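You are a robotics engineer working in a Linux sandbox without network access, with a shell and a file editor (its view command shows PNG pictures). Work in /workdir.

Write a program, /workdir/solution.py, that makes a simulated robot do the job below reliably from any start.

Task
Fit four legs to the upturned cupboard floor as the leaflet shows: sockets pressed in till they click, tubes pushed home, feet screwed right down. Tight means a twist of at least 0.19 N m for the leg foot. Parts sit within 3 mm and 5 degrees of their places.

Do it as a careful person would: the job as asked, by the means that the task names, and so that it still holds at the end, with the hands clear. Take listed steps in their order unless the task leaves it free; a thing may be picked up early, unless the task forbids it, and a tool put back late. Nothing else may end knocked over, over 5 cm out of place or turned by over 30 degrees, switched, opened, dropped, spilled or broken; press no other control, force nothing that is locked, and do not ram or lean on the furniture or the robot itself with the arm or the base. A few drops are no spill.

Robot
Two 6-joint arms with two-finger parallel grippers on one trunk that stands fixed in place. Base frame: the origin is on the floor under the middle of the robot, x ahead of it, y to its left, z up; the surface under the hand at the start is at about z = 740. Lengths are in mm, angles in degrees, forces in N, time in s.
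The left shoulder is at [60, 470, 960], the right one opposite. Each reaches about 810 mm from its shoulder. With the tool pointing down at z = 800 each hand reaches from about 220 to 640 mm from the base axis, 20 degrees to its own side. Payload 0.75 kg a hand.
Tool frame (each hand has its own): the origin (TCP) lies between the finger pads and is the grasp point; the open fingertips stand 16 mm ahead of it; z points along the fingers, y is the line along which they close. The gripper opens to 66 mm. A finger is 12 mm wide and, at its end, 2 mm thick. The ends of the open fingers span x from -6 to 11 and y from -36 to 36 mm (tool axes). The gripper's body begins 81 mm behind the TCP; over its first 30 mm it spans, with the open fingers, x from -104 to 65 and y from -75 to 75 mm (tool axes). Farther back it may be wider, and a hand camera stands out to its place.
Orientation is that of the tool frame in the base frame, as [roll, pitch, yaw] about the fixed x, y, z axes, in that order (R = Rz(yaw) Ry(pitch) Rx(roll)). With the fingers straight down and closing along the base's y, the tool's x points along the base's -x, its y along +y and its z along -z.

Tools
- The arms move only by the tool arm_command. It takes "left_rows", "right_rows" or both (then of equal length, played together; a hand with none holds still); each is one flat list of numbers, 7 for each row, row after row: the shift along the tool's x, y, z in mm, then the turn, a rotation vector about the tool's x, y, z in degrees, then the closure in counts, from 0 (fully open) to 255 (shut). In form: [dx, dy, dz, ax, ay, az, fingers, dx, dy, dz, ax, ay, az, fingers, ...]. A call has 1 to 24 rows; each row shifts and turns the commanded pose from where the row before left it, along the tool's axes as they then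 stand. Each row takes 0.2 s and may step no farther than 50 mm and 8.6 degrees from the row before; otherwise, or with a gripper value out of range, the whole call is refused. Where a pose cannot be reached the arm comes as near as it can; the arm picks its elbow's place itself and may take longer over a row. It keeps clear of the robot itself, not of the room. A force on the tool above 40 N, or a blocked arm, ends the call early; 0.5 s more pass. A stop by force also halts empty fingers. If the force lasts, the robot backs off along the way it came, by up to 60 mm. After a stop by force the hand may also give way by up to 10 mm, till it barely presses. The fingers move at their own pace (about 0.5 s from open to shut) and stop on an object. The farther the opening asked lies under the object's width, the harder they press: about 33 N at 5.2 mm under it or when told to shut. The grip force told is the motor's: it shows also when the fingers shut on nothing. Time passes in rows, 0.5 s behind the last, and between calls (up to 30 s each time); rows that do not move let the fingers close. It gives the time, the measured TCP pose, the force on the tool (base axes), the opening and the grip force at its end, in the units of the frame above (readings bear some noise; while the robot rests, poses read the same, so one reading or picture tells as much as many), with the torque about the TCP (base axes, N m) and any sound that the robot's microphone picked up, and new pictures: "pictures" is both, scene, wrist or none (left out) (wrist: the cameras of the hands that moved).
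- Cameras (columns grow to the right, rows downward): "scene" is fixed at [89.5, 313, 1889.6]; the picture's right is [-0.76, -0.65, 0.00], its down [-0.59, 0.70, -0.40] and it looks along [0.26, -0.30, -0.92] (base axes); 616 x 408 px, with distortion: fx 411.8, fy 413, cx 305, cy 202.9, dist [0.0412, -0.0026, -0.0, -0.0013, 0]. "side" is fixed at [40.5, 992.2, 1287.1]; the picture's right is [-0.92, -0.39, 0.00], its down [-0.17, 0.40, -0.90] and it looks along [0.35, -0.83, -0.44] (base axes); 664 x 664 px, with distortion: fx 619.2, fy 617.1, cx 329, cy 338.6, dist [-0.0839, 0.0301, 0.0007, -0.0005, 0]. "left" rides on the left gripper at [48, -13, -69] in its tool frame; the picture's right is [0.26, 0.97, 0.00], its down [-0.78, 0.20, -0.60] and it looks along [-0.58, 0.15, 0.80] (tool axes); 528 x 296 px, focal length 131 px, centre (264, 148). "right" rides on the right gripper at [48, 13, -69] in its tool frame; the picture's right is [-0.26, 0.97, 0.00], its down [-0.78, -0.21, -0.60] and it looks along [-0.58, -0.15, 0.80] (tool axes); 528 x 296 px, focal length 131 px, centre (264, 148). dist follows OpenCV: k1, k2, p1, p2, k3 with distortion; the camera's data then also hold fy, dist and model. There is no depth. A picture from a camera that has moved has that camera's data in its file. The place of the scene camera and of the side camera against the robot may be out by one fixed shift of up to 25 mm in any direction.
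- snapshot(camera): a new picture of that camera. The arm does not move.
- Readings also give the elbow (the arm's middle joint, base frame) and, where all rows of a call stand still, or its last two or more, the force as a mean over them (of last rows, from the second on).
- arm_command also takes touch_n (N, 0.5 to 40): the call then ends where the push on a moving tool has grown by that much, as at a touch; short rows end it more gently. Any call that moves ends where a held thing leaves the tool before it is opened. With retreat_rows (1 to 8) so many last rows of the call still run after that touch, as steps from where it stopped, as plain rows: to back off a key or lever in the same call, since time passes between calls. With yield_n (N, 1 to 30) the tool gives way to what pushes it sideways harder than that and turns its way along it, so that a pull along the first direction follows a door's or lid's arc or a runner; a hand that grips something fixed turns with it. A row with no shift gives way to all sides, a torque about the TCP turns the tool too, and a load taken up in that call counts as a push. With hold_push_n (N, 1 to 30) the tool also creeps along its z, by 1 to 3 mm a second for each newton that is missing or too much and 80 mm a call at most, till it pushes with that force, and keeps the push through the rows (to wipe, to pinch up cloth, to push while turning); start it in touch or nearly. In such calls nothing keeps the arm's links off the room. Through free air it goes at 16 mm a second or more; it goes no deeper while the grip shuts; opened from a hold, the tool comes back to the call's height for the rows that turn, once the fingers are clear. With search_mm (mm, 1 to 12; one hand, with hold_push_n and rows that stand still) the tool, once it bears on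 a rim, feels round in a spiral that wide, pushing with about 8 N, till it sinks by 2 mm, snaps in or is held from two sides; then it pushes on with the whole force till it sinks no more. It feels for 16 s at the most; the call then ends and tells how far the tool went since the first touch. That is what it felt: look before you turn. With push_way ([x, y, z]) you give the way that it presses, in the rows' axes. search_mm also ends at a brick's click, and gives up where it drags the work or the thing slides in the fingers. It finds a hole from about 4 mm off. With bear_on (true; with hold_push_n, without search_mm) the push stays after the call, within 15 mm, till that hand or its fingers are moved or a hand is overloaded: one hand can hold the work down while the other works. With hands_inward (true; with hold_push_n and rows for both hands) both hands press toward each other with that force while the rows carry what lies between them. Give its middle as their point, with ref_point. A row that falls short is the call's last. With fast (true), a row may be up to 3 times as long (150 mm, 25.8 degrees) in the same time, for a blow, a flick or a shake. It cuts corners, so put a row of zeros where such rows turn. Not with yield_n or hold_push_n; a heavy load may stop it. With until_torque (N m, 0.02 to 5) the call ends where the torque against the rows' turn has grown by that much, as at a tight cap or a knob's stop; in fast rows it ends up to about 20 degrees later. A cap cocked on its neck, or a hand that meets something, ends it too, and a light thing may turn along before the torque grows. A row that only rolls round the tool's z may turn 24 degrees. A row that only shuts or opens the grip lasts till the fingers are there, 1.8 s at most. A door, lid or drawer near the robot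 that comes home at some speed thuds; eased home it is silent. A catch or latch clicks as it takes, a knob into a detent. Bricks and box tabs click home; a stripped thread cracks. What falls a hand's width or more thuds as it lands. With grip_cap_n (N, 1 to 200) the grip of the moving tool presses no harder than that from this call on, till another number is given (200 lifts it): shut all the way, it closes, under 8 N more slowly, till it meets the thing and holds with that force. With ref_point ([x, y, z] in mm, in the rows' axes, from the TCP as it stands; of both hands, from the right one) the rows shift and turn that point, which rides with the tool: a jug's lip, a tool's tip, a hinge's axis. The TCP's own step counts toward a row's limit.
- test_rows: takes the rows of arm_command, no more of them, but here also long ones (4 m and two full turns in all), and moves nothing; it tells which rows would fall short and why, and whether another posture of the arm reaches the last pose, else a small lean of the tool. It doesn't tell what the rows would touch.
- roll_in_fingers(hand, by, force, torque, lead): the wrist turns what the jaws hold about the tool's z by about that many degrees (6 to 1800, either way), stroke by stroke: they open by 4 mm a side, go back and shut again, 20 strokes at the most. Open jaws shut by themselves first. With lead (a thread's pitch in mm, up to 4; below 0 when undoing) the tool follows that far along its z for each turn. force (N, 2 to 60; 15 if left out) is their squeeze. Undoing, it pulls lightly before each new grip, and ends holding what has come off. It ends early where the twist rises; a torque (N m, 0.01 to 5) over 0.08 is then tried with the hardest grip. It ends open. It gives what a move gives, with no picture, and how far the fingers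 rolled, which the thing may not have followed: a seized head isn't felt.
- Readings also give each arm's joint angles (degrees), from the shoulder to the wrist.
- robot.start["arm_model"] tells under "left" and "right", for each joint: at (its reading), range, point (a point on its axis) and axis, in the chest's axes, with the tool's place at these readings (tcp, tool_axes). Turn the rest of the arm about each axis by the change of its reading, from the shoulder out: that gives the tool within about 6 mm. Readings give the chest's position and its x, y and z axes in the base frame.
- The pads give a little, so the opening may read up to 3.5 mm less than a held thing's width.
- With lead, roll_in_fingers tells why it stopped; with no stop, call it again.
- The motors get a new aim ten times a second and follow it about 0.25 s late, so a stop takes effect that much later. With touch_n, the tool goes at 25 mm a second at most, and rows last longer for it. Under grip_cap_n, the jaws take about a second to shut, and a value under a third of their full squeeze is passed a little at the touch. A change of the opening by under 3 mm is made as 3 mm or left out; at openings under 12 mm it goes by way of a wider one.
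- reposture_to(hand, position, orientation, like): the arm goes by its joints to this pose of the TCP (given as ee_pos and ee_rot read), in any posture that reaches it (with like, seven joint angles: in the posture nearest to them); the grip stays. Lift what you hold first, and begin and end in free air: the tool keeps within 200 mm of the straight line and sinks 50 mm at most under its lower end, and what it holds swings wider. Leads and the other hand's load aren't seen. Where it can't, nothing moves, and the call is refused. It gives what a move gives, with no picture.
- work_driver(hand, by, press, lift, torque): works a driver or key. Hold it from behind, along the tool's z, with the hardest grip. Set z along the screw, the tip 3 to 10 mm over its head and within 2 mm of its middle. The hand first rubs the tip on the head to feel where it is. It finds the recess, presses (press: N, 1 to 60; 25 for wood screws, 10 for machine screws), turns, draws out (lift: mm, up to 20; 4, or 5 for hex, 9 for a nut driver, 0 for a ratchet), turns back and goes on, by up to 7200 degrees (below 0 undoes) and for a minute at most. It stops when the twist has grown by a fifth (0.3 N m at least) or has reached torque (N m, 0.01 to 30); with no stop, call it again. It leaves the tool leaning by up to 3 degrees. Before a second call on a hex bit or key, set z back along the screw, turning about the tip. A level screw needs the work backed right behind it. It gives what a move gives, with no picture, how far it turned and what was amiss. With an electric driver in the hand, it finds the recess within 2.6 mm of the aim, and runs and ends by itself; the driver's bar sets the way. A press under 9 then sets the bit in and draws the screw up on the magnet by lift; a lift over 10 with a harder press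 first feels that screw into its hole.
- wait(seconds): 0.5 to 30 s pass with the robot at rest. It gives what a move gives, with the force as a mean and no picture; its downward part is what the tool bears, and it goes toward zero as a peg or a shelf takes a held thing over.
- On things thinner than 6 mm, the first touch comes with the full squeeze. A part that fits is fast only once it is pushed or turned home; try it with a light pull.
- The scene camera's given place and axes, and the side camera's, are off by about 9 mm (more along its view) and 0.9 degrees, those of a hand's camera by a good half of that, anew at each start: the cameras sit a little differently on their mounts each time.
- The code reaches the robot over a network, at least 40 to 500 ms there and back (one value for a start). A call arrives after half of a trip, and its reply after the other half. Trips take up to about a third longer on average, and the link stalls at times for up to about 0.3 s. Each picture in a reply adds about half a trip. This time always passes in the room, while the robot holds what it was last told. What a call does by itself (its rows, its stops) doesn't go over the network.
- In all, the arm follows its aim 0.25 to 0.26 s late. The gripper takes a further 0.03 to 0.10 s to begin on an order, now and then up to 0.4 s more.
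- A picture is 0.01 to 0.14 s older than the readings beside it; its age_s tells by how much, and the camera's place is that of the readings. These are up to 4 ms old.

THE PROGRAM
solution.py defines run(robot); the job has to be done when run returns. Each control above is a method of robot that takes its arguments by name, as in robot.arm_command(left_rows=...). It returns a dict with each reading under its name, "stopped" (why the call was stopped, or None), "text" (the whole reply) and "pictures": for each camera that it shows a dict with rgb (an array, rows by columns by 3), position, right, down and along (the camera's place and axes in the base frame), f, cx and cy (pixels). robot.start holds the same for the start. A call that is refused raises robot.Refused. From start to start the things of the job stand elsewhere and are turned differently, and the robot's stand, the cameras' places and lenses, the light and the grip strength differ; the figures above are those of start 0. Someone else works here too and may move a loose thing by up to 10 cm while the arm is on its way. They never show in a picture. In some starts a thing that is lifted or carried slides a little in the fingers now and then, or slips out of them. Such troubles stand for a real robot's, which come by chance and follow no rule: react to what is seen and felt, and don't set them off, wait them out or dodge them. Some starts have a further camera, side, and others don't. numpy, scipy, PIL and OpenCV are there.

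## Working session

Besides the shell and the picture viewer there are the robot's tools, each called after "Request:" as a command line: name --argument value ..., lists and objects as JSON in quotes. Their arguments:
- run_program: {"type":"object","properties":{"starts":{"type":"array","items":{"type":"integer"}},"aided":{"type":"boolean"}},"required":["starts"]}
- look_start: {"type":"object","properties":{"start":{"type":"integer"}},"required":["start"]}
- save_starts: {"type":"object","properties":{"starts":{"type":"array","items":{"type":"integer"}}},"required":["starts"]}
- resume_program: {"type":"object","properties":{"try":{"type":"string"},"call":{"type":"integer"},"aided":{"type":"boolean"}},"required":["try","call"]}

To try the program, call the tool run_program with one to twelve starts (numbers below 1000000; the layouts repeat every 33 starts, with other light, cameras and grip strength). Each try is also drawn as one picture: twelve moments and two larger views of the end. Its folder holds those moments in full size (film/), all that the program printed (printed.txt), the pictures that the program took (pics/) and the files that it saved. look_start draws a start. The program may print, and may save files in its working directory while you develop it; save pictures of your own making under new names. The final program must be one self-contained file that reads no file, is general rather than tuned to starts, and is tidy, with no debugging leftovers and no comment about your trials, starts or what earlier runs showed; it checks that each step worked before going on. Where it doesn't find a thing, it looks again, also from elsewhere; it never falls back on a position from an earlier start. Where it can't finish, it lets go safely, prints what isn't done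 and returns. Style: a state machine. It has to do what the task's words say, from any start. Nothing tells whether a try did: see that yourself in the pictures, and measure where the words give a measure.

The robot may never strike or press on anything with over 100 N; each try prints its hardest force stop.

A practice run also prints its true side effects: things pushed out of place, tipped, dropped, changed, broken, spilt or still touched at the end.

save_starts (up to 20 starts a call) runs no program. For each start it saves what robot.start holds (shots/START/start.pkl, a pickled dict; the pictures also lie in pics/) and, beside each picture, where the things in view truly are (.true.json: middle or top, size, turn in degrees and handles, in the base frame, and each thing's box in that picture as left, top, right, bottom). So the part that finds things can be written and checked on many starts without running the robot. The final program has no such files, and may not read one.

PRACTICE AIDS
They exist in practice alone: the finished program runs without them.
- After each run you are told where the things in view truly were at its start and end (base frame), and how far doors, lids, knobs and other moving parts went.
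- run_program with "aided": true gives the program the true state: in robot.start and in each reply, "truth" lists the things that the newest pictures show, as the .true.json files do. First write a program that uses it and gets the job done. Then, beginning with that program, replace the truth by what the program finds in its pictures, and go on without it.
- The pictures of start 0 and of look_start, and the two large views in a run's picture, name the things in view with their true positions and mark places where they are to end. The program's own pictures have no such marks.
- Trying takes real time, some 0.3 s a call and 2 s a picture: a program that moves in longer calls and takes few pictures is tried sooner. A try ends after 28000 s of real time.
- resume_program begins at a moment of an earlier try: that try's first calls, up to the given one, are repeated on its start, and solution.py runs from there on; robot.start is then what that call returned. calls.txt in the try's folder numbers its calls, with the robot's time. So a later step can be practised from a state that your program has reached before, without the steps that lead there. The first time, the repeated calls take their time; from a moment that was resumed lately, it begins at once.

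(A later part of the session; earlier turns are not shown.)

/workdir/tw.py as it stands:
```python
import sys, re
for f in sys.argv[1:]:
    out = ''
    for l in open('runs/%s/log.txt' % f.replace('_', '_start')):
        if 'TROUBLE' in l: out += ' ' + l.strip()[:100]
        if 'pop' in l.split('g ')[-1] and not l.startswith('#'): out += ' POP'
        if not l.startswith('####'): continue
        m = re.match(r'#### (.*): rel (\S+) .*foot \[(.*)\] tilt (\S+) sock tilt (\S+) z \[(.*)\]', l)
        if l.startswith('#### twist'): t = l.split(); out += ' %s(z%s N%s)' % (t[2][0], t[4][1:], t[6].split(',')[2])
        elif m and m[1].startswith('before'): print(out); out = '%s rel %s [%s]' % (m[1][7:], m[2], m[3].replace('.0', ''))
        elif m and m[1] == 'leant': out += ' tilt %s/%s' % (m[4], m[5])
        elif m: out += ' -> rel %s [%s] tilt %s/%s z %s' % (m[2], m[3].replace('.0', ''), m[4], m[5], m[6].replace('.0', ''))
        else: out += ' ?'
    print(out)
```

Request:
run_program --starts '[158,137,141,156,142,132]' --aided true

```text
start 158: the program ran to its end; ended at 2668 s after 1444 calls; force stops 0; side effects: none; picture: runs/058_start158/film.png
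truly, at the start (base frame, mm): leg tube middle [346.0, -27.0, 800.0], turned -168.0 degrees; leg tube middle [475.0, -130.0, 800.0], turned -90.0 degrees; leg tube middle [518.0, -179.0, 800.0], turned 172.0 degrees; leg tube middle [659.0, -284.0, 800.0], turned -52.0 degrees; leg socket middle [359.0, 489.0, 761.0], turned 49.0 degrees; leg foot middle [634.0, 545.0, 760.0], turned 170.0 degrees; leg socket middle [471.0, 492.0, 761.0], turned -66.0 degrees; leg foot middle [446.0, 610.0, 760.0], turned 169.0 degrees; leg socket middle [563.0, 445.0, 763.0], turned -90.0 degrees; leg foot middle [408.0, -215.0, 760.0], turned -167.0 degrees; leg socket middle [721.0, 438.0, 760.0], turned 129.0 degrees; leg foot middle [497.0, -312.0, 760.0], turned -44.0 degrees; cupboard floor panel middle [510.0, 159.0, 758.0], turned -90.0 degrees; leaflet middle [778.0, 152.0, 873.0], turned -95.0 degrees
truly, at the end (base frame, mm): leg tube middle [588.0, 325.0, 823.0], turned -15.0 degrees; leg tube middle [418.0, 321.0, 823.0], turned 0.0 degrees; leg tube middle [426.0, 31.0, 823.0], turned -99.0 degrees; leg tube middle [596.0, 35.0, 823.0], turned -130.0 degrees; leg socket middle [426.0, 31.0, 765.0], turned -31.0 degrees; leg foot middle [418.0, 321.0, 878.0], turned -172.0 degrees; leg socket middle [419.0, 321.0, 765.0], turned -120.0 degrees; leg foot middle [588.0, 325.0, 878.0], turned 62.0 degrees; leg socket middle [589.0, 325.0, 765.0], turned 125.0 degrees; leg foot middle [426.0, 31.0, 878.0], turned 1.0 degrees; leg socket middle [596.0, 35.0, 765.0], turned -30.0 degrees; leg foot middle [596.0, 35.0, 878.0], turned 31.0 degrees
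end t2667 calls 1444 legs [3, 3, 3, 3]

start 137: the program ran to its end; ended at 2085 s after 1219 calls; force stops 0; side effects: none; picture: runs/058_start137/film.png
truly, at the start (base frame, mm): leg tube middle [337.0, -254.0, 800.0], turned 101.0 degrees; leg tube middle [475.0, -230.0, 800.0], turned -90.0 degrees; leg tube middle [706.0, -317.0, 800.0], turned 33.0 degrees; leg tube middle [640.0, -303.0, 800.0], turned 10.0 degrees; leg socket middle [387.0, 345.0, 763.0], turned -90.0 degrees; leg foot middle [525.0, 518.0, 760.0], turned -54.0 degrees; leg socket middle [475.0, 345.0, 763.0], turned -90.0 degrees; leg foot middle [396.0, 450.0, 760.0], turned -14.0 degrees; leg socket middle [563.0, 345.0, 763.0], turned -90.0 degrees; leg foot middle [406.0, -387.0, 760.0], turned 60.0 degrees; leg socket middle [710.0, 384.0, 761.0], turned 73.0 degrees; leg foot middle [627.0, -386.0, 760.0], turned 167.0 degrees; cupboard floor panel middle [510.0, 59.0, 758.0], turned -90.0 degrees
truly, at the end (base frame, mm): leg tube middle [407.0, -81.0, 823.0], turned 163.0 degrees; leg tube middle [577.0, -92.0, 823.0], turned 97.0 degrees; leg tube middle [425.0, 208.0, 823.0], turned 8.0 degrees; leg tube middle [595.0, 198.0, 823.0], turned -110.0 degrees; leg socket middle [577.0, -92.0, 765.0], turned 174.0 degrees; leg foot middle [425.0, 208.0, 878.0], turned -179.0 degrees; leg socket middle [425.0, 208.0, 765.0], turned -140.0 degrees; leg foot middle [595.0, 198.0, 878.0], turned 147.0 degrees; leg socket middle [595.0, 198.0, 765.0], turned 136.0 degrees; leg foot middle [407.0, -81.0, 878.0], turned 152.0 degrees; leg socket middle [407.0, -81.0, 765.0], turned 70.0 degrees; leg foot middle [577.0, -92.0, 878.0], turned 10.0 degrees
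end t2084 calls 1219 legs [3, 3, 3, 3]

start 141: the program ran to its end; ended at 2761 s after 1313 calls; force stops 2, the hardest at 46 N; side effects: none; picture: runs/058_start141/film.png
truly, at the start (base frame, mm): leg tube middle [343.0, -243.0, 800.0], turned 2.0 degrees; leg tube middle [475.0, -280.0, 800.0], turned -90.0 degrees; leg tube middle [574.0, -326.0, 800.0], turned 120.0 degrees; leg tube middle [758.0, -352.0, 800.0], turned 82.0 degrees; leg socket middle [388.0, 356.0, 760.0], turned -126.0 degrees; leg foot middle [391.0, 468.0, 760.0], turned -100.0 degrees; leg socket middle [511.0, 345.0, 761.0], turned -99.0 degrees; leg foot middle [549.0, 479.0, 760.0], turned 153.0 degrees; leg socket middle [607.0, 349.0, 760.0], turned 132.0 degrees; leg foot middle [398.0, -454.0, 760.0], turned 80.0 degrees; leg socket middle [721.0, 309.0, 760.0], turned 45.0 degrees; leg foot middle [618.0, -427.0, 760.0], turned 31.0 degrees; cupboard floor panel middle [510.0, 9.0, 758.0], turned -90.0 degrees
truly, at the end (base frame, mm): leg tube middle [426.0, -129.0, 823.0], turned 92.0 degrees; leg tube middle [596.0, -126.0, 823.0], turned 7.0 degrees; leg tube middle [423.0, 162.0, 823.0], turned -138.0 degrees; leg tube middle [593.0, 164.0, 823.0], turned 170.0 degrees; leg socket middle [424.0, 162.0, 766.0], turned -162.0 degrees; leg foot middle [423.0, 162.0, 878.0], turned -104.0 degrees; leg socket middle [427.0, -128.0, 766.0], turned 48.0 degrees; leg foot middle [593.0, 164.0, 878.0], turned -174.0 degrees; leg socket middle [594.0, 164.0, 765.0], turned 61.0 degrees; leg foot middle [426.0, -129.0, 878.0], turned -132.0 degrees; leg socket middle [597.0, -126.0, 765.0], turned 94.0 degrees; leg foot middle [596.0, -126.0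, 878.0], turned 159.0 degrees
t275 #123 SLIDE: the panel does not slide
end t2760 calls 1313 legs [3, 3, 3, 3]

start 156: the program ran to its end; ended at 2038 s after 1186 calls; force stops 0; side effects: none; picture: runs/058_start156/film.png
truly, at the start (base frame, mm): leg tube middle [287.0, -255.0, 800.0], turned -4.0 degrees; leg tube middle [449.0, -285.0, 800.0], turned 168.0 degrees; leg tube middle [513.0, -330.0, 800.0], turned -90.0 degrees; leg tube middle [625.0, -454.0, 800.0], turned 175.0 degrees; leg socket middle [337.0, 245.0, 763.0], turned -90.0 degrees; leg foot middle [453.0, 384.0, 760.0], turned 162.0 degrees; leg socket middle [425.0, 245.0, 763.0], turned -90.0 degrees; leg foot middle [547.0, 356.0, 760.0], turned -168.0 degrees; leg socket middle [513.0, 245.0, 763.0], turned -90.0 degrees; leg foot middle [387.0, -525.0, 760.0], turned -14.0 degrees; leg socket middle [739.0, 209.0, 760.0], turned -56.0 degrees; leg foot middle [495.0, -462.0, 760.0], turned -31.0 degrees; cupboard floor panel middle [460.0, -41.0, 758.0], turned -90.0 degrees; leaflet middle [769.0, -123.0, 873.0], turned -80.0 degrees
truly, at the end (base frame, mm): leg tube middle [368.0, 118.0, 823.0], turned 64.0 degrees; leg tube middle [531.0, -176.0, 823.0], turned 15.0 degrees; leg tube middle [361.0, -172.0, 823.0], turned 29.0 degrees; leg tube middle [538.0, 114.0, 823.0], turned -141.0 degrees; leg socket middle [368.0, 118.0, 765.0], turned -110.0 degrees; leg foot middle [368.0, 118.0, 878.0], turned 169.0 degrees; leg socket middle [361.0, -172.0, 765.0], turned -129.0 degrees; leg foot middle [538.0, 114.0, 878.0], turned 147.0 degrees; leg socket middle [538.0, 114.0, 765.0], turned 159.0 degrees; leg foot middle [361.0, -172.0, 878.0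], turned 134.0 degrees; leg socket middle [531.0, -176.0, 765.0], turned -43.0 degrees; leg foot middle [531.0, -176.0, 878.0], turned -156.0 degrees
end t2038 calls 1186 legs [3, 3, 3, 3]

start 142: the program ran to its end; ended at 2574 s after 1294 calls; force stops 0; side effects: none; picture: runs/058_start142/film.png
truly, at the start (base frame, mm): leg tube middle [290.0, -133.0, 800.0], turned 47.0 degrees; leg tube middle [365.0, -84.0, 800.0], turned -98.0 degrees; leg tube middle [472.0, -84.0, 800.0], turned 74.0 degrees; leg tube middle [646.0, -122.0, 800.0], turned 38.0 degrees; leg socket middle [337.0, 445.0, 763.0], turned -90.0 degrees; leg foot middle [551.0, 610.0, 760.0], turned -123.0 degrees; leg socket middle [425.0, 445.0, 763.0], turned -90.0 degrees; leg foot middle [365.0, 592.0, 760.0], turned -124.0 degrees; leg socket middle [513.0, 445.0, 763.0], turned -90.0 degrees; leg foot middle [319.0, -278.0, 760.0], turned -172.0 degrees; leg socket middle [704.0, 451.0, 760.0], turned 77.0 degrees; leg foot middle [541.0, -275.0, 760.0], turned 46.0 degrees; cupboard floor panel middle [460.0, 159.0, 758.0], turned -90.0 degrees
truly, at the end (base frame, mm): leg tube middle [553.0, 43.0, 823.0], turned -65.0 degrees; leg tube middle [383.0, 38.0, 823.0], turned 69.0 degrees; leg tube middle [543.0, 333.0, 823.0], turned -36.0 degrees; leg tube middle [373.0, 327.0, 823.0], turned 175.0 degrees; leg socket middle [374.0, 327.0, 765.0], turned -137.0 degrees; leg foot middle [543.0, 333.0, 878.0], turned -165.0 degrees; leg socket middle [553.0, 43.0, 765.0], turned 7.0 degrees; leg foot middle [373.0, 327.0, 878.0], turned -104.0 degrees; leg socket middle [544.0, 333.0, 765.0], turned 136.0 degrees; leg foot middle [553.0, 43.0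, 878.0], turned -157.0 degrees; leg socket middle [383.0, 37.0, 765.0], turned 75.0 degrees; leg foot middle [383.0, 38.0, 878.0], turned 169.0 degrees
t1394 #707 SLIDE: no posture for sliding the panel
end t2572 calls 1294 legs [3, 3, 3, 3]

start 132: the program ran to its end; ended at 2073 s after 1211 calls; force stops 0; side effects: none; picture: runs/058_start132/film.png
truly, at the start (base frame, mm): leg tube middle [370.0, -288.0, 800.0], turned -32.0 degrees; leg tube middle [438.0, -185.0, 800.0], turned 93.0 degrees; leg tube middle [513.0, -230.0, 800.0], turned -90.0 degrees; leg tube middle [687.0, -216.0, 800.0], turned 116.0 degrees; leg socket middle [337.0, 345.0, 763.0], turned -90.0 degrees; leg foot middle [551.0, 469.0, 760.0], turned -7.0 degrees; leg socket middle [425.0, 345.0, 763.0], turned -90.0 degrees; leg foot middle [520.0, 565.0, 760.0], turned -49.0 degrees; leg socket middle [513.0, 345.0, 763.0], turned -90.0 degrees; leg foot middle [315.0, -378.0, 760.0], turned 99.0 degrees; leg socket middle [758.0, 349.0, 760.0], turned 98.0 degrees; leg foot middle [531.0, -339.0, 760.0], turned -80.0 degrees; cupboard floor panel middle [460.0, 59.0, 758.0], turned -90.0 degrees
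truly, at the end (base frame, mm): leg tube middle [381.0, -78.0, 823.0], turned 92.0 degrees; leg tube middle [551.0, -74.0, 823.0], turned -9.0 degrees; leg tube middle [543.0, 216.0, 823.0], turned -82.0 degrees; leg tube middle [373.0, 211.0, 823.0], turned -166.0 degrees; leg socket middle [374.0, 211.0, 765.0], turned -111.0 degrees; leg foot middle [543.0, 216.0, 878.0], turned -88.0 degrees; leg socket middle [551.0, -74.0, 765.0], turned -62.0 degrees; leg foot middle [373.0, 211.0, 878.0], turned -60.0 degrees; leg socket middle [543.0, 216.0, 765.0], turned 141.0 degrees; leg foot middle [381.0, -78.0, 878.0], turned -137.0 degrees; leg socket middle [381.0, -79.0, 765.0], turned 76.0 degrees; leg foot middle [551.0, -74.0, 878.0], turned -167.0 degrees
end t2073 calls 1211 legs [3, 3, 3, 3]
```

```bash
cd /workdir; for s in 158 137 141 156 142 132; do echo "== $s"; python3 tw.py 058_$s | cut -c1-260; done
```

```text
== 158

left hole 2 r 411 rel 101 [444, 329] F(z90.1 N27) F(z89.8 N32) T(z90.3 N2) tilt 6/1 -> rel 77 [444, 328] tilt 0/0 z 745, 786
left hole 0 r 307 rel 211 [326, 322] F(z89.4 N26) T(z89.5 N3) tilt 6/1 -> rel 188 [326, 321] tilt 0/0 z 745, 786
left hole 1 r 516 rel 123 [328, 32] F(z89.1 N29) F(z88.6 N32) T(z89.2 N1) tilt 6/1 -> rel 99 [328, 31] tilt 0/0 z 745, 786
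left hole 3 r 559 rel 184 [429, 52] F(z87.6 N25) T(z87.8 N5) tilt 6/1 -> rel 161 [430, 52] tilt 0/0 z 745, 786
== 137

right hole 1 r 454 rel 12 [316, -100] F(z89.6 N27) F(z89.7 N29) T(z90.1 N4) tilt 6/1 -> rel 349 [316, -101] tilt 0/0 z 745, 786
left hole 2 r 512 rel 279 [489, 188] F(z89.4 N28) F(z89.1 N30) F(z89.1 N28) T(z89.5 N1) tilt 7/2 -> rel 257 [489, 187] tilt 0/0 z 745, 786
left hole 0 r 382 rel 196 [319, 189] F(z90.1 N30) F(z89.9 N28) F(z89.6 N31) T(z90.3 N4) tilt 7/2 -> rel 172 [319, 190] tilt 0/0 z 745, 786
right hole 3 r 542 rel 295 [446, -97] F(z89.4 N28) T(z89.8 N4) tilt 6/1 -> rel 272 [447, -97] tilt 0/0 z 745, 786
== 141
 !!! TROUBLE the panel does not slide
left hole 2 r 552 rel 32 [521, 162] F(z85.9 N30) T(z86.7 N4) tilt 7/2 -> rel 16 [521, 162] tilt 0/0 z 745, 786
right hole 3 r 556 rel 174 [509, -125] F(z89.0 N31) F(z88.8 N29) T(z89.9 N-1) tilt 6/1 -> rel 151 [509, -125] tilt 0/0 z 745, 786
left hole 0 r 411 rel 57 [325, 156] F(z88.7 N29) F(z88.4 N32) T(z88.8 N2) tilt 5/3 -> rel 35 [325, 157] tilt 0/0 z 745, 786
right hole 1 r 429 rel 158 [339, -134] F(z89.0 N25) T(z88.2 N3) tilt 6/3 -> rel 135 [338, -135] tilt 1/1 z 745, 787
== 156

left hole 2 r 548 rel 311 [470, 116] F(z91.3 N29) T(z91.6 N2) tilt 6/1 -> rel 288 [470, 116] tilt 0/0 z 745, 786
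right hole 3 r 505 rel 209 [471, -174] F(z88.4 N27) T(z88.8 N4) tilt 5/1 -> rel 190 [471, -174] tilt 0/0 z 745, 786
left hole 0 r 435 rel 129 [300, 115] F(z92.1 N26) F(z91.7 N31) T(z92.3 N1) tilt 6/1 -> rel 106 [300, 116] tilt 0/0 z 745, 786
right hole 1 r 379 rel 128 [301, -175] F(z92.0 N26) T(z92.5 N3) tilt 6/1 -> rel 105 [301, -174] tilt 0/0 z 745, 786
== 142

left hole 2 r 388 rel 256 [433, 353] F(z88.3 N25) T(z88.8 N4) tilt 6/1 -> rel 232 [433, 352] tilt 0/0 z 745, 786 !!! TROUBLE no posture for sliding the panel
left hole 0 r 233 rel 104 [260, 352] F(z87.4 N29) T(z87.8 N5) tilt 6/1 -> rel 80 [260, 351] tilt 0/0 z 745, 786
left hole 3 r 550 rel 291 [433, 64] F(z89.6 N26) T(z89.6 N4) tilt 5/0 -> rel 267 [433, 63] tilt 0/0 z 745, 786
left hole 1 r 456 rel 123 [263, 62] T(z92.1 N0) tilt 6/1 -> rel 101 [263, 62] tilt 0/0 z 745, 786
== 132

left hole 2 r 471 rel 18 [455, 215] F(z91.7 N26) F(z91.5 N32) T(z91.9 N3) tilt 6/1 -> rel 354 [456, 215] tilt 0/0 z 745, 786
right hole 3 r 555 rel 223 [455, -74] T(z91.2 N1) tilt 6/1 -> rel 202 [455, -74] tilt 0/0 z 745, 786
left hole 0 r 343 rel 129 [286, 215] F(z90.4 N26) F(z89.7 N25) T(z89.7 N2) tilt 7/2 -> rel 106 [285, 216] tilt 0/0 z 745, 786
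right hole 1 r 452 rel 153 [286, -75] F(z90.9 N29) T(z91.4 N2) tilt 6/3 -> rel 131 [285, -75] tilt 0/0 z 745, 786
```

```bash
cd /workdir; grep -n "=== SLIDE\|TROUBLE\|=== RECOVER" runs/058_start142/log.txt | cut -c1-150; n=$(grep -n "TROUBLE" runs/058_start142/log.txt | head -1 | cut -d: -f1); sed -n "$((n-8)),$((n+24))p" runs/058_start142/log.txt | cut -c1-170 | grep -v "travel<\|anchor"; echo; grep -n "=== SLIDE\|TROUBLE\|passed its limit" runs/058_start141/log.txt | cut -c1-130
```

```text
158:=== SLIDE call 113 t 232 (array([346.0, 194.6]), array([456.0, 164.9]))
463:=== SLIDE call 338 t 680 (array([346.0, 199.6]), array([352.4, 184.4]))
945:=== SLIDE call 705 t 1389 (array([346.0, 194.6]), array([341.0, 201.9]))
950:!!! TROUBLE no posture for sliding the panel
951:=== RECOVER call 707 t 1394 
1688:=== SLIDE call 1273 t 2522 (array([456.0, 164.9]), array([339.8, 202.8]))
       TRUE tube(433,352,823.0 t0 y-40) foot(433,352,878.0 t0 y-168) sock(433,352,765.5 t0 y134) pane(349,196,758.0 t0 y-90)
#### after: rel 232 tube -40 sock 134 q6 -80 P 425.8 345.5 929.9 htilt 0.7 F 0,-0,-5 M 0.05 | foot [433.0, 352.0] tilt 0 sock tilt 0 z [745.0, 786.0] snap
=== CHOOSE call 705 t 1389 
=== SLIDE call 705 t 1389 (array([346.0, 194.6]), array([341.0, 201.9]))
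 707 1394.1 l look<look_at               P  313.3  203.7 989.0 z   0.5   0.1 q6    0 F   1.3  -1.3  -3.1 M  0.05 e [-0.2 -0.8 -0.3 -0.5  0.1  1.4] g 66.0  
       TRUE pane(349,196,758.0 t0 y-90)
       see_panel 0.2s (array([339.6, 203.6, 758.0]), array([ 0.3,  0.1, -0.2]))
!!! TROUBLE no posture for sliding the panel
=== RECOVER call 707 t 1394 
 708 1398.0 l relax<get_clear            P  314.3  203.4 992.1 z   0.9   0.0 q6   -1 F  -2.6   1.4  -3.1 M -0.08 e [ 0.0 -0.8  0.2 -0.2 -0.3  0.9] g 66.0  
 709 1399.2 l rest<get_clear             P  315.4  203.5 992.6 z   1.1   0.1 q6   -1 F  -1.3   1.8  -3.0 M  0.00 e [-0.0 -0.8  0.3 -0.4 -0.3  0.9] g 66.0  
 710 1400.5 l rest<open                  P  315.5  203.5 992.8 z   1.1   0.1 q6   -1 F   0.4  -0.1  -1.9 M -0.03 e [-0.0 -0.8  0.3 -0.4 -0.4  0.9] g 66.0  
 711 1401.7 l rest<open                  P  315.6  203.4 992.9 z   1.1   0.1 q6   -1 F   0.7  -0.3  -1.4 M -0.06 e [-0.0 -0.9  0.4 -0.4 -0.4  0.9] g 66.0  
 715 1406.7 l look<look_at               P  311.9  202.8 990.7 z   0.7  -0.5 q6    1 F  -0.2   0.9   2.0 M  0.09 e [-0.1 -0.6 -0.1 -0.1  0.4  0.3] g 66.0  
       TRUE pane(349,196,758.0 t0 y-90)
       see_panel 0.2s (array([339.6, 202.9, 758.7]), array([ 0.3, -0.1,  0.2]))
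 717 1409.6 l look<look_at               P  280.2  167.3 963.1 z  10.9   9.3 q6  -17 F   0.7  -0.2   2.8 M -0.04 e [-0.3 -0.7  0.3  0.2  0.2 -0.6] g 66.0  
       TRUE pane(349,196,758.0 t0 y-90)
 719 1412.7 l look<look_at               P  349.7  236.8 961.0 z -10.1 -10.1 q6   21 F   0.2  -0.9   1.4 M  0.04 e [ 0.2 -0.7 -0.2 -0.4  0.3  0.4] g 66.0  
       TRUE pane(349,196,758.0 t0 y-90)
       see_panel 0.1s (array([341.0, 201.4, 757.7]), array([0.6, 0.1, 0.1]))
       find_parts 0.0s 
=== CHOOSE call 719 t 1413 
=== PICK call 719 t 1413 left foot(362.1,585.4,759.3 t0.0) pitch 0 open 66 -> hole 0
 721 1415.3 l rest<open                  P  349.4  237.1 960.4 z -10.1 -10.1 q6   21 F   3.5  -2.9   1.4 M  0.00 e [ 0.2 -0.6 -0.4 -0.4  0.4  0.4] g 66.0  

149:=== SLIDE call 106 t 231 (array([418.1,  13.7]), array([503.1,  13.0]))
171:!!! TROUBLE the panel does not slide
192:=== SLIDE call 135 t 293 (array([418.1,  13.7]), array([505.0,  12.7]))
218:=== SLIDE call 155 t 340 (array([423.1,  13.6]), array([475.4,  21.4]))
550: 402  857.4 r shove<press_socket         P  515.5 -133.5 791.5 z   0.5   2.8 q6 -110 F -11.4  -8.0   1.1 M -0.05 e [ 0.2  6.1 
555: 407  867.8 r shove<press_socket         P  516.8 -132.1 792.1 z   0.8   2.7 q6 -110 F -11.4  -8.7   1.3 M -0.03 e [-0.1  8.0 
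1138:=== SLIDE call 855 t 1784 (array([408.1,  13.8]), array([435.2,  11.9]))
1700:=== SLIDE call 1291 t 2713 (array([503.1,  13.0]), array([409.3,  10.1]))
```

```bash
cd /workdir; n=$(grep -n "TROUBLE" runs/058_start141/log.txt | head -1 | cut -d: -f1); sed -n "$((n-24)),$((n))p" runs/058_start141/log.txt | cut -c1-160
```

```text
       find_parts 6.1s foot(547.2,473.1,757.7 t0.7) foot(383.3,-461.3,759.9 t0.2) foot(388.3,464.6,758.9 t0.4) foot(606.3,-436.9,758.3 t1.1) sock(383.7,352.5,75
=== CHOOSE call 106 t 231 
=== SLIDE call 106 t 231 (array([418.1,  13.7]), array([503.1,  13.0]))
 107  242.1 r travel<go                  P  433.8  -31.1 967.7 z   8.9  10.4 q6    1 F  10.6  13.1   2.2 M -0.09 e [-0.1 -2.0 -0.5 -0.0  0.2 -0.2] g 66.0  
 108  243.2 r look<look_at               P  433.8  -31.2 967.9 z   9.0  10.5 q6    1 F  10.3  13.1   2.5 M -0.09 e [-0.1 -1.9 -0.7 -0.0  0.3 -0.1] g 66.0  
       TRUE pane(510,9,758.0 t0 y-90)
       see_panel 0.4s (array([503.9,  12.8, 757.7]), array([-0.0, -0.1, -0.6]))
 109  245.2 r anchor<take_over           P  433.8  -31.4 968.1 z   9.0  10.5 q6    1 F   7.8   7.9   0.7 M -0.08 e [-0.1 -1.9 -0.7 -0.0  0.3 -0.1] g 66.0  
 110  246.9 r rest<open                  P  432.6  -33.1 969.0 z   8.6  10.2 q6    1 F   0.7   1.0  -2.1 M -0.01 e [-0.0 -1.8 -0.6 -0.1 -0.3 -0.0] g 2.4  
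 111  251.0 r travel<go                  P  648.7  -94.3 795.6 z  27.5  18.4 q6   98 F -12.6  -8.2   3.6 M  0.11 e [-0.0 -0.5 -1.4  0.0 -0.0  0.5] g 2.4  
 112  253.3 r hook<settle                P  653.5  -93.5 781.8 z  27.9  18.8 q6   99 F -10.8  -7.1   3.6 M -0.08 e [ 0.4 -0.6 -0.8 -0.2 -0.7 -0.2] g 2.4  
 113  255.1 r advance<advance_to         P  654.7  -90.8 777.6 z  28.4  18.8 q6   99 F  -2.5  -1.1   3.9 M -0.05 e [ 0.1 -0.9 -0.1  0.3 -0.6 -0.3] g 2.4  
 114  256.6 r trim<advance_to            P  651.7  -91.1 775.0 z  27.5  18.8 q6   98 F  -6.1  -3.6   2.7 M -0.09 e [ 0.1 -0.9 -0.1 -0.4 -0.5  0.1] g 2.4  
 115  258.4 r advance<advance_to         P  650.9  -91.8 766.7 z  27.5  18.6 q6   98 F -16.1  -9.6   4.1 M  0.00 e [ 0.1 -0.9 -0.6 -0.2 -0.5  0.1] g 2.4  
 116  259.9 r advance<advance_to         P  652.2  -91.1 768.3 z  27.8  18.7 q6   99 F  -9.7  -6.1   5.0 M  0.01 e [ 0.1 -0.6 -0.5 -0.0 -0.5 -0.1] g 2.4  
 117  261.7 r advance<advance_to         P  653.2  -90.6 769.2 z  28.0  19.0 q6   98 F -18.9 -11.9   7.7 M  0.01 e [ 0.1 -0.0 -0.7 -0.2 -0.5  0.1] g 2.4  
 118  263.4 r advance<advance_to         P  655.0  -89.1 772.0 z  28.5  19.3 q6   98 F -28.6 -18.5  11.4 M  0.02 e [ 0.1  0.7 -0.7 -0.2 -0.5  0.1] g 2.4  
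 119  265.4 r relax<slide_panel          P  656.5  -89.1 772.3 z  28.9  19.3 q6   99 F   0.5   0.0   1.2 M  0.01 e [ 0.0 -1.2 -0.2  0.1  0.0 -0.0] g 2.4  
 120  268.1 r advance<slide_panel        P  666.0  -88.4 818.0 z  29.2  19.5 q6   98 F -17.7 -10.5   2.5 M -0.08 e [-0.2 -1.2 -0.1  0.2 -0.7 -0.6] g 2.4  
 121  272.1 r travel<go                  P  436.7  -32.0 967.5 z   8.9  10.6 q6    1 F  10.8  12.7   1.6 M -0.06 e [ 0.2 -2.1 -0.3 -0.2  0.3 -0.2] g 2.4  
 122  273.8 r rest<open                  P  435.4  -34.2 967.6 z   8.6  10.0 q6    1 F   0.7   1.2  -2.6 M -0.14 e [ 0.2 -2.0 -0.4 -0.0 -0.4 -0.2] g 66.0  
 123  275.0 r look<look_at               P  435.5  -34.1 968.0 z   8.6  10.0 q6    1 F  -2.2  -2.4  -3.4 M -0.11 e [ 0.2 -2.1 -0.3 -0.0 -0.5 -0.2] g 66.0  
       TRUE pane(510,9,758.0 t0 y-90)
       see_panel 0.3s (array([503.3,  12.9, 757.6]), array([ 0.0, -0.0, -0.6]))
!!! TROUBLE the panel does not slide
```

```bash
cd /workdir && ls src && cat build.sh && grep -n "220" src/*.py | head -30
```

```text
a_geometry.py
b_kinematics.py
c_view.py
d_parts.py
e_calibration.py
f_survey.py
g_arm.py
h_planning.py
i_skills.py
j_job.py
z_debug.py
#!/bin/bash
# build.sh lib  -> lib.py (all modules) ; build.sh dev FILE -> solution.py with hooks ; build.sh final
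cd /workdir
cat src/[a-y]_*.py > lib.py
if [ "$1" = dev ]; then cat lib.py src/z_debug.py $2 > solution.py; fi
if [ "$1" = final ]; then cp lib.py solution.py; fi
src/h_planning.py:405:    return (220 < distance_from(arm, place) < WORK_RADIUS[kind] - margin
src/z_debug.py:5:np.set_printoptions(precision=1, suppress=True, linewidth=220, floatmode='fixed')
```

```bash
cd /workdir && cat src/j_job.py
```

```text
# ---------------------------------------------------------------------------------------------
# The state machine
# ---------------------------------------------------------------------------------------------

MOST_STEPS = 260
MOST_TROUBLES = 24


class State(enum.Enum):
    PREPARE = enum.auto()
    SURVEY = enum.auto()
    CHOOSE = enum.auto()
    SLIDE = enum.auto()
    PICK = enum.auto()
    SET_DOWN = enum.auto()
    FIT = enum.auto()
    SCREW = enum.auto()
    TIGHTEN = enum.auto()
    RECOVER = enum.auto()
    FINISH = enum.auto()
    DONE = enum.auto()


class Job:
    """Each state is a method that does one step and gives the next state."""

    def __init__(self, robot):
        self.robot = robot
        self.arms = [Arm(robot, "left"), Arm(robot, "right")]
        self.world = self.skills = self.planner = self.home = None
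        self.grasp = self.hole = self.target = self.panel_goal = None
        self.troubles, self.levelled = [], []
        self.steps = self.surveys = self.slides = 0
        # A picture that shows nothing of use can make a fit fail with one of the last two.
        self.setbacks = (Trouble, robot.Refused, ValueError, cv2.error)

    def run(self, state=State.PREPARE):
        while state is not State.DONE:
            state = self.step(state)

    def step(self, state):
        """Runs one state; whatever goes wrong in it leads to RECOVER."""
        handlers = {State.PREPARE: self.prepare, State.SURVEY: self.survey, State.CHOOSE: self.choose,
                    State.SLIDE: self.slide, State.PICK: self.pick, State.SET_DOWN: self.set_down,
                    State.FIT: self.fit, State.SCREW: self.screw, State.TIGHTEN: self.tighten,
                    State.RECOVER: self.recover, State.FINISH: self.finish}
        self.steps += 1
        if self.steps > MOST_STEPS or len(self.troubles) > MOST_TROUBLES:
            state = State.FINISH
        try:
            return handlers[state]()
        except self.setbacks as trouble:
            self.troubles.append(trouble)
            if self.world:
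                self.world.mishaps.append(self.arm.tool)
            return State.RECOVER

    def take_over(self, arm):
        """Readies an arm for a step; the other one is parked."""
        if arm is not self.arm:
            park(self.arm, self.planner)
            self.arm = arm
        arm.anchor()

    def prepare(self):
        """Finds the panel, calibrates both arms on it and maps the table."""
        for arm in self.arms:
            arm.anchor()
            park(arm)
        picture = self.robot.snapshot(camera="scene")["pictures"]["scene"]
        scene = View(picture, camera_pose(picture))
        fit = find_panel(scene)
        if fit.share < 0.5:
            raise Trouble("the panel is not in sight")
        panel, spread = levelled(fit.frame), (25, 25, 2)
        for arm in self.arms:
            shots = calibration_shots(arm, panel)
            park(arm)
            arm.calibration, panel, agreeing = calibrate(arm.calibration, shots, panel, spread)
            if agreeing < 6:
                raise Trouble(f"the {arm.side} arm's pictures of the panel do not agree")
            spread = (2, 2, 0.3)
        scene.camera = panel @ inverse(fit.frame) @ scene.camera
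        self.home, self.world = panel, map_table(scene, panel)
        self.world.loose = find_parts([scene], self.world, panel[:3, 3], 750.0)
        self.skills = Skills(self.world)
        self.planner = self.skills.planner
        return State.SURVEY

    def survey(self):
        """Looks over the whole table with both hands."""
        views = []
        for arm in sorted(self.arms, key=lambda a: a is not self.arm):
            self.take_over(arm)
            if arm not in self.levelled:
                self.skills.feel_height(arm)
                self.levelled.append(arm)
            views += self.skills.sweep(arm, self.surveys)
        self.surveys += 1
        self.world.loose = find_parts(views, self.world, self.world.panel[:3, 3], 750.0)
        return State.CHOOSE

    def places(self, panel):
        """The holes that are next in turn, each with an arm that reaches it on a panel in this pose."""
        tasks = self.world.tasks()
        return [(hole, arm) for kind, hole in tasks for arm in self.arms
                if kind == tasks[0][0] and workable(self.world, panel, hole, kind, arm)]

    def choose(self):
        """Decides on the next step."""
        world, tasks = self.world, self.world.tasks()
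        if not tasks:
            self.panel_goal = self.home
            return State.SLIDE if np.linalg.norm((world.panel - self.home)[:3, 3]) > 28 else State.FINISH
        kind, places = tasks[0][0], self.places(world.panel)
        for hole, arm in sorted(places, key=lambda place: distance_from(place[1], world.hole(place[0]))):
            if kind in world.legs[hole]:
                self.take_over(arm)
                self.hole = hole
                return State.TIGHTEN if hole in world.seated else State.SCREW
        holes = {hole for k, hole in tasks if k == kind}
        if holes != {hole for hole, _ in places}:
            self.panel_goal = best_panel_pose(world, self.home, tasks, self.arms)
            then = {hole for hole, _ in self.places(self.panel_goal)}
            if (then == holes and self.slides < 5) or (then and not places):
                return State.SLIDE
        if not places:
            raise Trouble("the panel cannot be brought within reach")
        return self.choose_part(kind, places)

    def choose_part(self, kind, places):
        """Plans a grasp that takes a part to one of the places, or else a move that prepares one."""
        world = self.world
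        parts = [upright_if_nearly(part) for part in world.loose if part.kind == kind]
        if not parts:
            raise Trouble(f"no loose {kind} is in sight")
        workers = [arm for arm in self.arms if any(arm is worker for _, worker in places)]
        direct = [(grasp.cost + np.linalg.norm(part.centre - world.hole(hole)) / 200, grasp, hole)
                  for part in parts for grasp in self.planner.grasps(part, workers, [0])
                  for hole, arm in places if arm is grasp.arm]
        for _, grasp, hole in sorted(direct, key=lambda option: option[0]):
            if self.planner.without(grasp.part).fitting(grasp.arm, grasp.held, hole, grasp.width + 12) is not None:
                self.grasp, self.hole, self.target = grasp, hole, None
                return State.PICK
        clearings = (self.planner.making_room(world.hole(hole), self.arms, but=grasp.part) for _, grasp, hole in direct)
        parts.sort(key=lambda part: min(distance_from(arm, part.centre) for arm in self.arms)
                   + 150 * self.planner.failures_at(part))
        plan = next(filter(None, clearings), None) or self.planner.bringing(parts, workers, self.arms)
        if plan is None:
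            self.take_over(min(self.arms, key=lambda arm: distance_from(arm, parts[0].centre)))
            self.skills.look_around(self.arm, parts[0].centre)
            raise Trouble(f"no {kind} can be reached")
        self.grasp, self.target = plan
        return State.PICK

    def slide(self):
        """Clears the panel's way, part by part, and then slides the panel."""
        world, goal = self.world, self.panel_goal
        swept = [footprint(pose(goal[:3, :3], place)) for place in np.linspace(world.panel[:3, 3], goal[:3, 3], 6)]
        for part in world.loose:
            low = part.points() * (1, 1, 0) + UP * (TABLE_Z + 5)
            in_the_way = min(box.distance(low).min() for box in swept[1:]) < 9
            if in_the_way and (plan := self.planner.clearing(part, self.arms, on_panel=False, keep_clear=swept)):
                self.grasp, self.target = plan
                return State.PICK
        self.skills.locate_panel(self.arm)
        pushes = [push for arm in self.arms if (push := self.planner.pushing(arm, goal))]
        if not pushes:
            raise Trouble("no posture for sliding the panel")
        push = min(pushes, key=lambda option: option.cost + (option.arm is not self.arm))
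        self.take_over(push.arm)
        self.slides += 1
        self.skills.slide_panel(push)
        return State.CHOOSE

    def pick(self):
        self.take_over(self.grasp.arm)
        if not self.skills.pick(self.grasp):
            self.world.mishaps.append(self.grasp.tool)
            return State.SURVEY if self.world.missing() else State.CHOOSE
        return State.FIT if self.target is None else State.SET_DOWN

    def set_down(self):
        self.skills.set_down(self.arm, self.target, self.grasp.opening)
        return State.CHOOSE

    def fit(self):
        self.skills.fit(self.arm, self.hole)
        self.slides = 0
        return State.CHOOSE

    def screw(self):
        self.skills.screw(self.arm, self.hole)
        return State.CHOOSE

    def tighten(self):
        self.skills.tighten(self.arm, self.hole)
        if self.hole not in self.world.tight and self.world.strokes[self.hole] >= MOST_STROKES:
            print(f"Not sure: the foot of leg {self.hole + 1} may not be tight")
            self.world.tight.add(self.hole)
        return State.CHOOSE

    def recover(self):
        """Backs the hand off, finds the panel and the parts again, and puts down what the hand holds."""
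        if self.world is None:
            return State.PREPARE
        arm, world, place = self.arm, self.world, self.arm.tool[:3, 3]
        self.skills.get_clear(arm)
        self.skills.locate_panel(arm)
        if arm.held:
            held = replace(self.grasp, part=arm.load, tool=arm.tool, pitch=angle_between(arm.held.axis, -UP))
            plan = self.planner.least_tilted([held], [arm])
            self.target = plan[1] if plan else self.grasp.part
            return State.SET_DOWN
        if world.missing() and self.grasp and self.target is None and self.grasp.part.kind not in world.legs[self.hole]:
            self.skills.see_fallen(arm, self.hole, self.grasp.part.kind)
        if not any(map(world.on_seat, world.loose)):
            self.skills.look_around(arm, place)
        return State.SURVEY if world.missing() else State.CHOOSE

    def finish(self):
        """Lets go, parks the arms and tells what is not done."""
        for arm in self.arms if self.world else ():
            with contextlib.suppress(*self.setbacks):
                if arm.held:
                    self.skills.put_down(arm, FULL_OPENING)
            with contextlib.suppress(*self.setbacks):
                park(arm, self.planner)
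        tasks = self.world.tasks() if self.world else [(kind, hole) for kind in KINDS for hole in range(len(HOLES))]
        if tasks:
            print("Not done:", ", ".join(f"{kind} of leg {hole + 1}" for kind, hole in tasks))
            print("Last trouble:", self.troubles[-1] if self.troubles else "too many steps")
        return State.DONE


def run(robot):
    Job(robot).run()
```

```bash
cd /workdir && sed -n 300,470p src/h_planning.py
```

```text
        world = self.world
        spots = level_grid(pose(), (200, 700), (-700, 700), 20.0).reshape(-1, 3)
        on_board = board_of(world.panel).lies_under(spots, -25) & on_panel
        spots[:, 2] = np.where(on_board, BOARD_Z, TABLE_Z)
        room = np.where(on_board, np.inf, board_of(world.panel).distance(spots + UP * 10))
        for rack in world.racks:
            room = np.minimum(room, rack.distance(spots + UP * 10))
        for rack in world.racks if part.kind == "foot" else ():
            spots = np.vstack([spots, transform(rack.frame, [(x, 0, 0) for x in range(-120, 121, 20)])])
        room = np.minimum(np.r_[room, np.full(len(spots) - len(room), 40.0)], world.inside_table(spots) - 15.0)
        for thing in [lip_of(world.panel), ROBOT_DECK, *world.leaflets, *world.parts(but=part), *keep_clear]:
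            room = np.minimum(room, thing.distance(spots + UP * 10))
        for index in range(len(HOLES)):
            room = np.minimum(room, np.linalg.norm(spots - world.hole(index), axis=1))
        return spots[room > 38], room[room > 38]

    def grasps(self, part, arms, pitches=PITCHES):
        return [grasp for arm in arms for pitch in pitches if (grasp := self.grasp(arm, part, pitch))]

    def places_for(self, grasp, spots, rooms, taker, lean, tilt):
        """Some spots, each with its cost, that both the grasping arm and a taker with a lean can reach."""
        own_lean = abs(abs(grasp.pitch) - tilt)
        spans = [distance_from(arm, spots) - WRIST_TO_TCP * np.sin(np.radians(angle))
                 for arm, angle in ((grasp.arm, own_lean), (taker, lean))]
        far, near = np.max(spans, 0), np.min(spans, 0)
        costs = (grasp.cost + np.linalg.norm(spots - grasp.part.centre, axis=1) / 150 + np.maximum(0, 90 - rooms) / 12
                 + np.maximum(0, far - 520) / 15 + np.maximum(0, 330 - near) / 20)
        chosen = []
        for k in np.argsort(costs):
            new = all(np.linalg.norm(spots[k] - spot) > (70 if tilt else 25) for _, spot in chosen)
            if far[k] < 574 and own_lean < 60 and new:
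                chosen.append((costs[k], spots[k]))
            if len(chosen) == 8:
                break
        return chosen

    def staging(self, grasps, takers, lean=0, tilt=0, on_panel=True, keep_clear=()):
        """One of the grasps, and a place to set its part down where a taker gets it with so much lean."""
        if not grasps:
            return None
        part = grasps[0].part
        spots, rooms = self.free_spots(part, on_panel, keep_clear)
        options = [(cost, grasp, taker, spot) for grasp in grasps for taker in takers
                   for cost, spot in self.places_for(grasp, spots, rooms, taker, lean, tilt)]
        pitches = RIGHTING.get(tilt, (lean,))
        for _, grasp, taker, spot in sorted(options, key=lambda option: option[0]):
            for turn in (180, 135, -135, 90, -90, 0) if tilt else (0,):
                target = resting(part.kind, tilt, bearing(grasp.arm, spot) + turn, spot)
                if (self.placing(grasp.arm, grasp.held, target, grasp.opening, but=part) is not None
                        and self.without(part).grasps(target, [taker], pitches)):
                    return grasp, target
        return None

    def least_tilted(self, grasps, takers, most=180, **where):
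        """The staging that leaves the part least tilted, or None."""
        tilts = [tilt for tilt in TILTS[grasps[0].part.kind] if tilt <= most] if grasps else ()
        return next(filter(None, (self.staging(grasps, takers, tilt=tilt, **where) for tilt in tilts)), None)

    def bringing(self, parts, workers, arms):
        """A grasp and a place that bring one of the parts nearer to being fitted by a worker."""
        options = [self.grasps(part, arms) for part in parts]
        for grasps in options:
            if plan := self.staging(grasps, workers):
                return plan
        for grasps in options:
            reachers = {grasp.arm for grasp in grasps}
            leans = () if reachers & set(workers) else (30, 45)
            for lean in leans:
                if plan := self.staging(grasps, workers, lean):
                    return plan
            if all(grasp.pitch for grasp in grasps) and (plan := self.staging(grasps, arms)):
                return plan
        for part, grasps in zip(parts, options):
            if part.tilt and (plan := self.least_tilted(grasps, arms, most=part.tilt + 20)):
                return plan
        for part in parts:
            if plan := self.making_room(part.centre, arms, but=part):
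                return plan
        return None

    def making_room(self, place, arms, but=None):
        """A grasp and a spot that take away the loose part that is nearest to a place, or None."""
        around = Box(pose(None, place), (-100, -100, -100), (100, 100, 100))
        for part in sorted(self.without(but).world.loose, key=lambda p: np.linalg.norm(p.centre - place)):
            if around.lies_under(part.centre, 25) and (plan := self.clearing(part, arms, keep_clear=[around])):
                return plan
        return None

    def clearing(self, part, arms, **where):
        """A grasp and a place that take a part out of the way."""
        return self.least_tilted(self.grasps(upright_if_nearly(part), arms), arms, **where)

    def without(self, part):
        others = self.world.parts(but=part)
        return Planner(replace(self.world, loose=[other for other in self.world.loose if other in others]))


# How far from a shoulder each kind of part is fitted, and how far its hole may overhang the table.
WORK_RADIUS = {"socket": 580.0, "tube": 572.0, "foot": 566.0}
OVERHANG = {"socket": 8.0, "tube": 18.0, "foot": 8.0}


def workable(world, panel, hole, kind, arm, margin=0.0):
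    """Whether an arm can fit a part of this kind at a hole, with the panel in this pose."""
    place = transform(panel, (*HOLES[hole], 0.0))
    return (220 < distance_from(arm, place) < WORK_RADIUS[kind] - margin
            and world.inside_table(place) + TABLE_TRIM > margin - OVERHANG[kind])


def footprint(panel):
    """The block that the panel with its lip takes up on the table."""
    return Box(panel, lip_of(panel).low, board_of(panel).high)


def merit(world, panel, tasks, arms, margin):
    """Counts the tasks that can be done on a panel in this pose: the next kind foremost, handovers least."""
    total = 0
    for kind in KINDS:
        holes = [hole for k, hole in tasks if k == kind]
        if holes:
            able = np.array([[workable(world, panel, hole, kind, arm, margin) for arm in arms] for hole in holes])
            parts = [part for part in world.loose if part.kind == kind]
            near = [sum(distance_from(arm, part.centre) < 730 for part in parts) for arm in arms]
            doable = able.any(1).sum()
            total += (110 if kind == tasks[0][0] else 10) * doable + min(doable, np.minimum(able.sum(0), near).sum())
    return total


def best_panel_pose(world, home, tasks, arms):
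    """The place between the racks at which the panel serves the tasks (kind, hole) best."""
    deck = [(ROBOT_DECK.high[0] + 28, y, TABLE_Z) for y in range(-300, 301, 50)]
    rim = np.vstack([deck] + [np.linspace(*rack.solids()[0][[k, k + 4]], 12) for rack in world.racks for k in (0, 2)])
    options = [(-np.inf, world.panel)]
    for x, y in itertools.product(np.arange(-175, 60, 5), np.arange(-35, 36, 5)):
        place = transform(home, (x, y, 0))
        way = np.abs(place - world.panel[:3, 3])
        turn = np.clip(yaw_of(home) - yaw_of(world.panel), -way.max() / 20, way.max() / 20)
        panel = pose(rot_z(turn) @ world.panel[:3, :3], place)
        if way.max() > 7 and world.inside_table(place) > 12 and footprint(panel).distance(rim).min() > 10:
            score = merit(world, panel, tasks, arms, 5.0) + 0.015 * merit(world, panel, tasks, arms, 13.0)
            options.append((score - 0.02 * way[0] - 0.04 * (way[1] + abs(y)), panel))
    return max(options, key=lambda option: option[0])[1]
```

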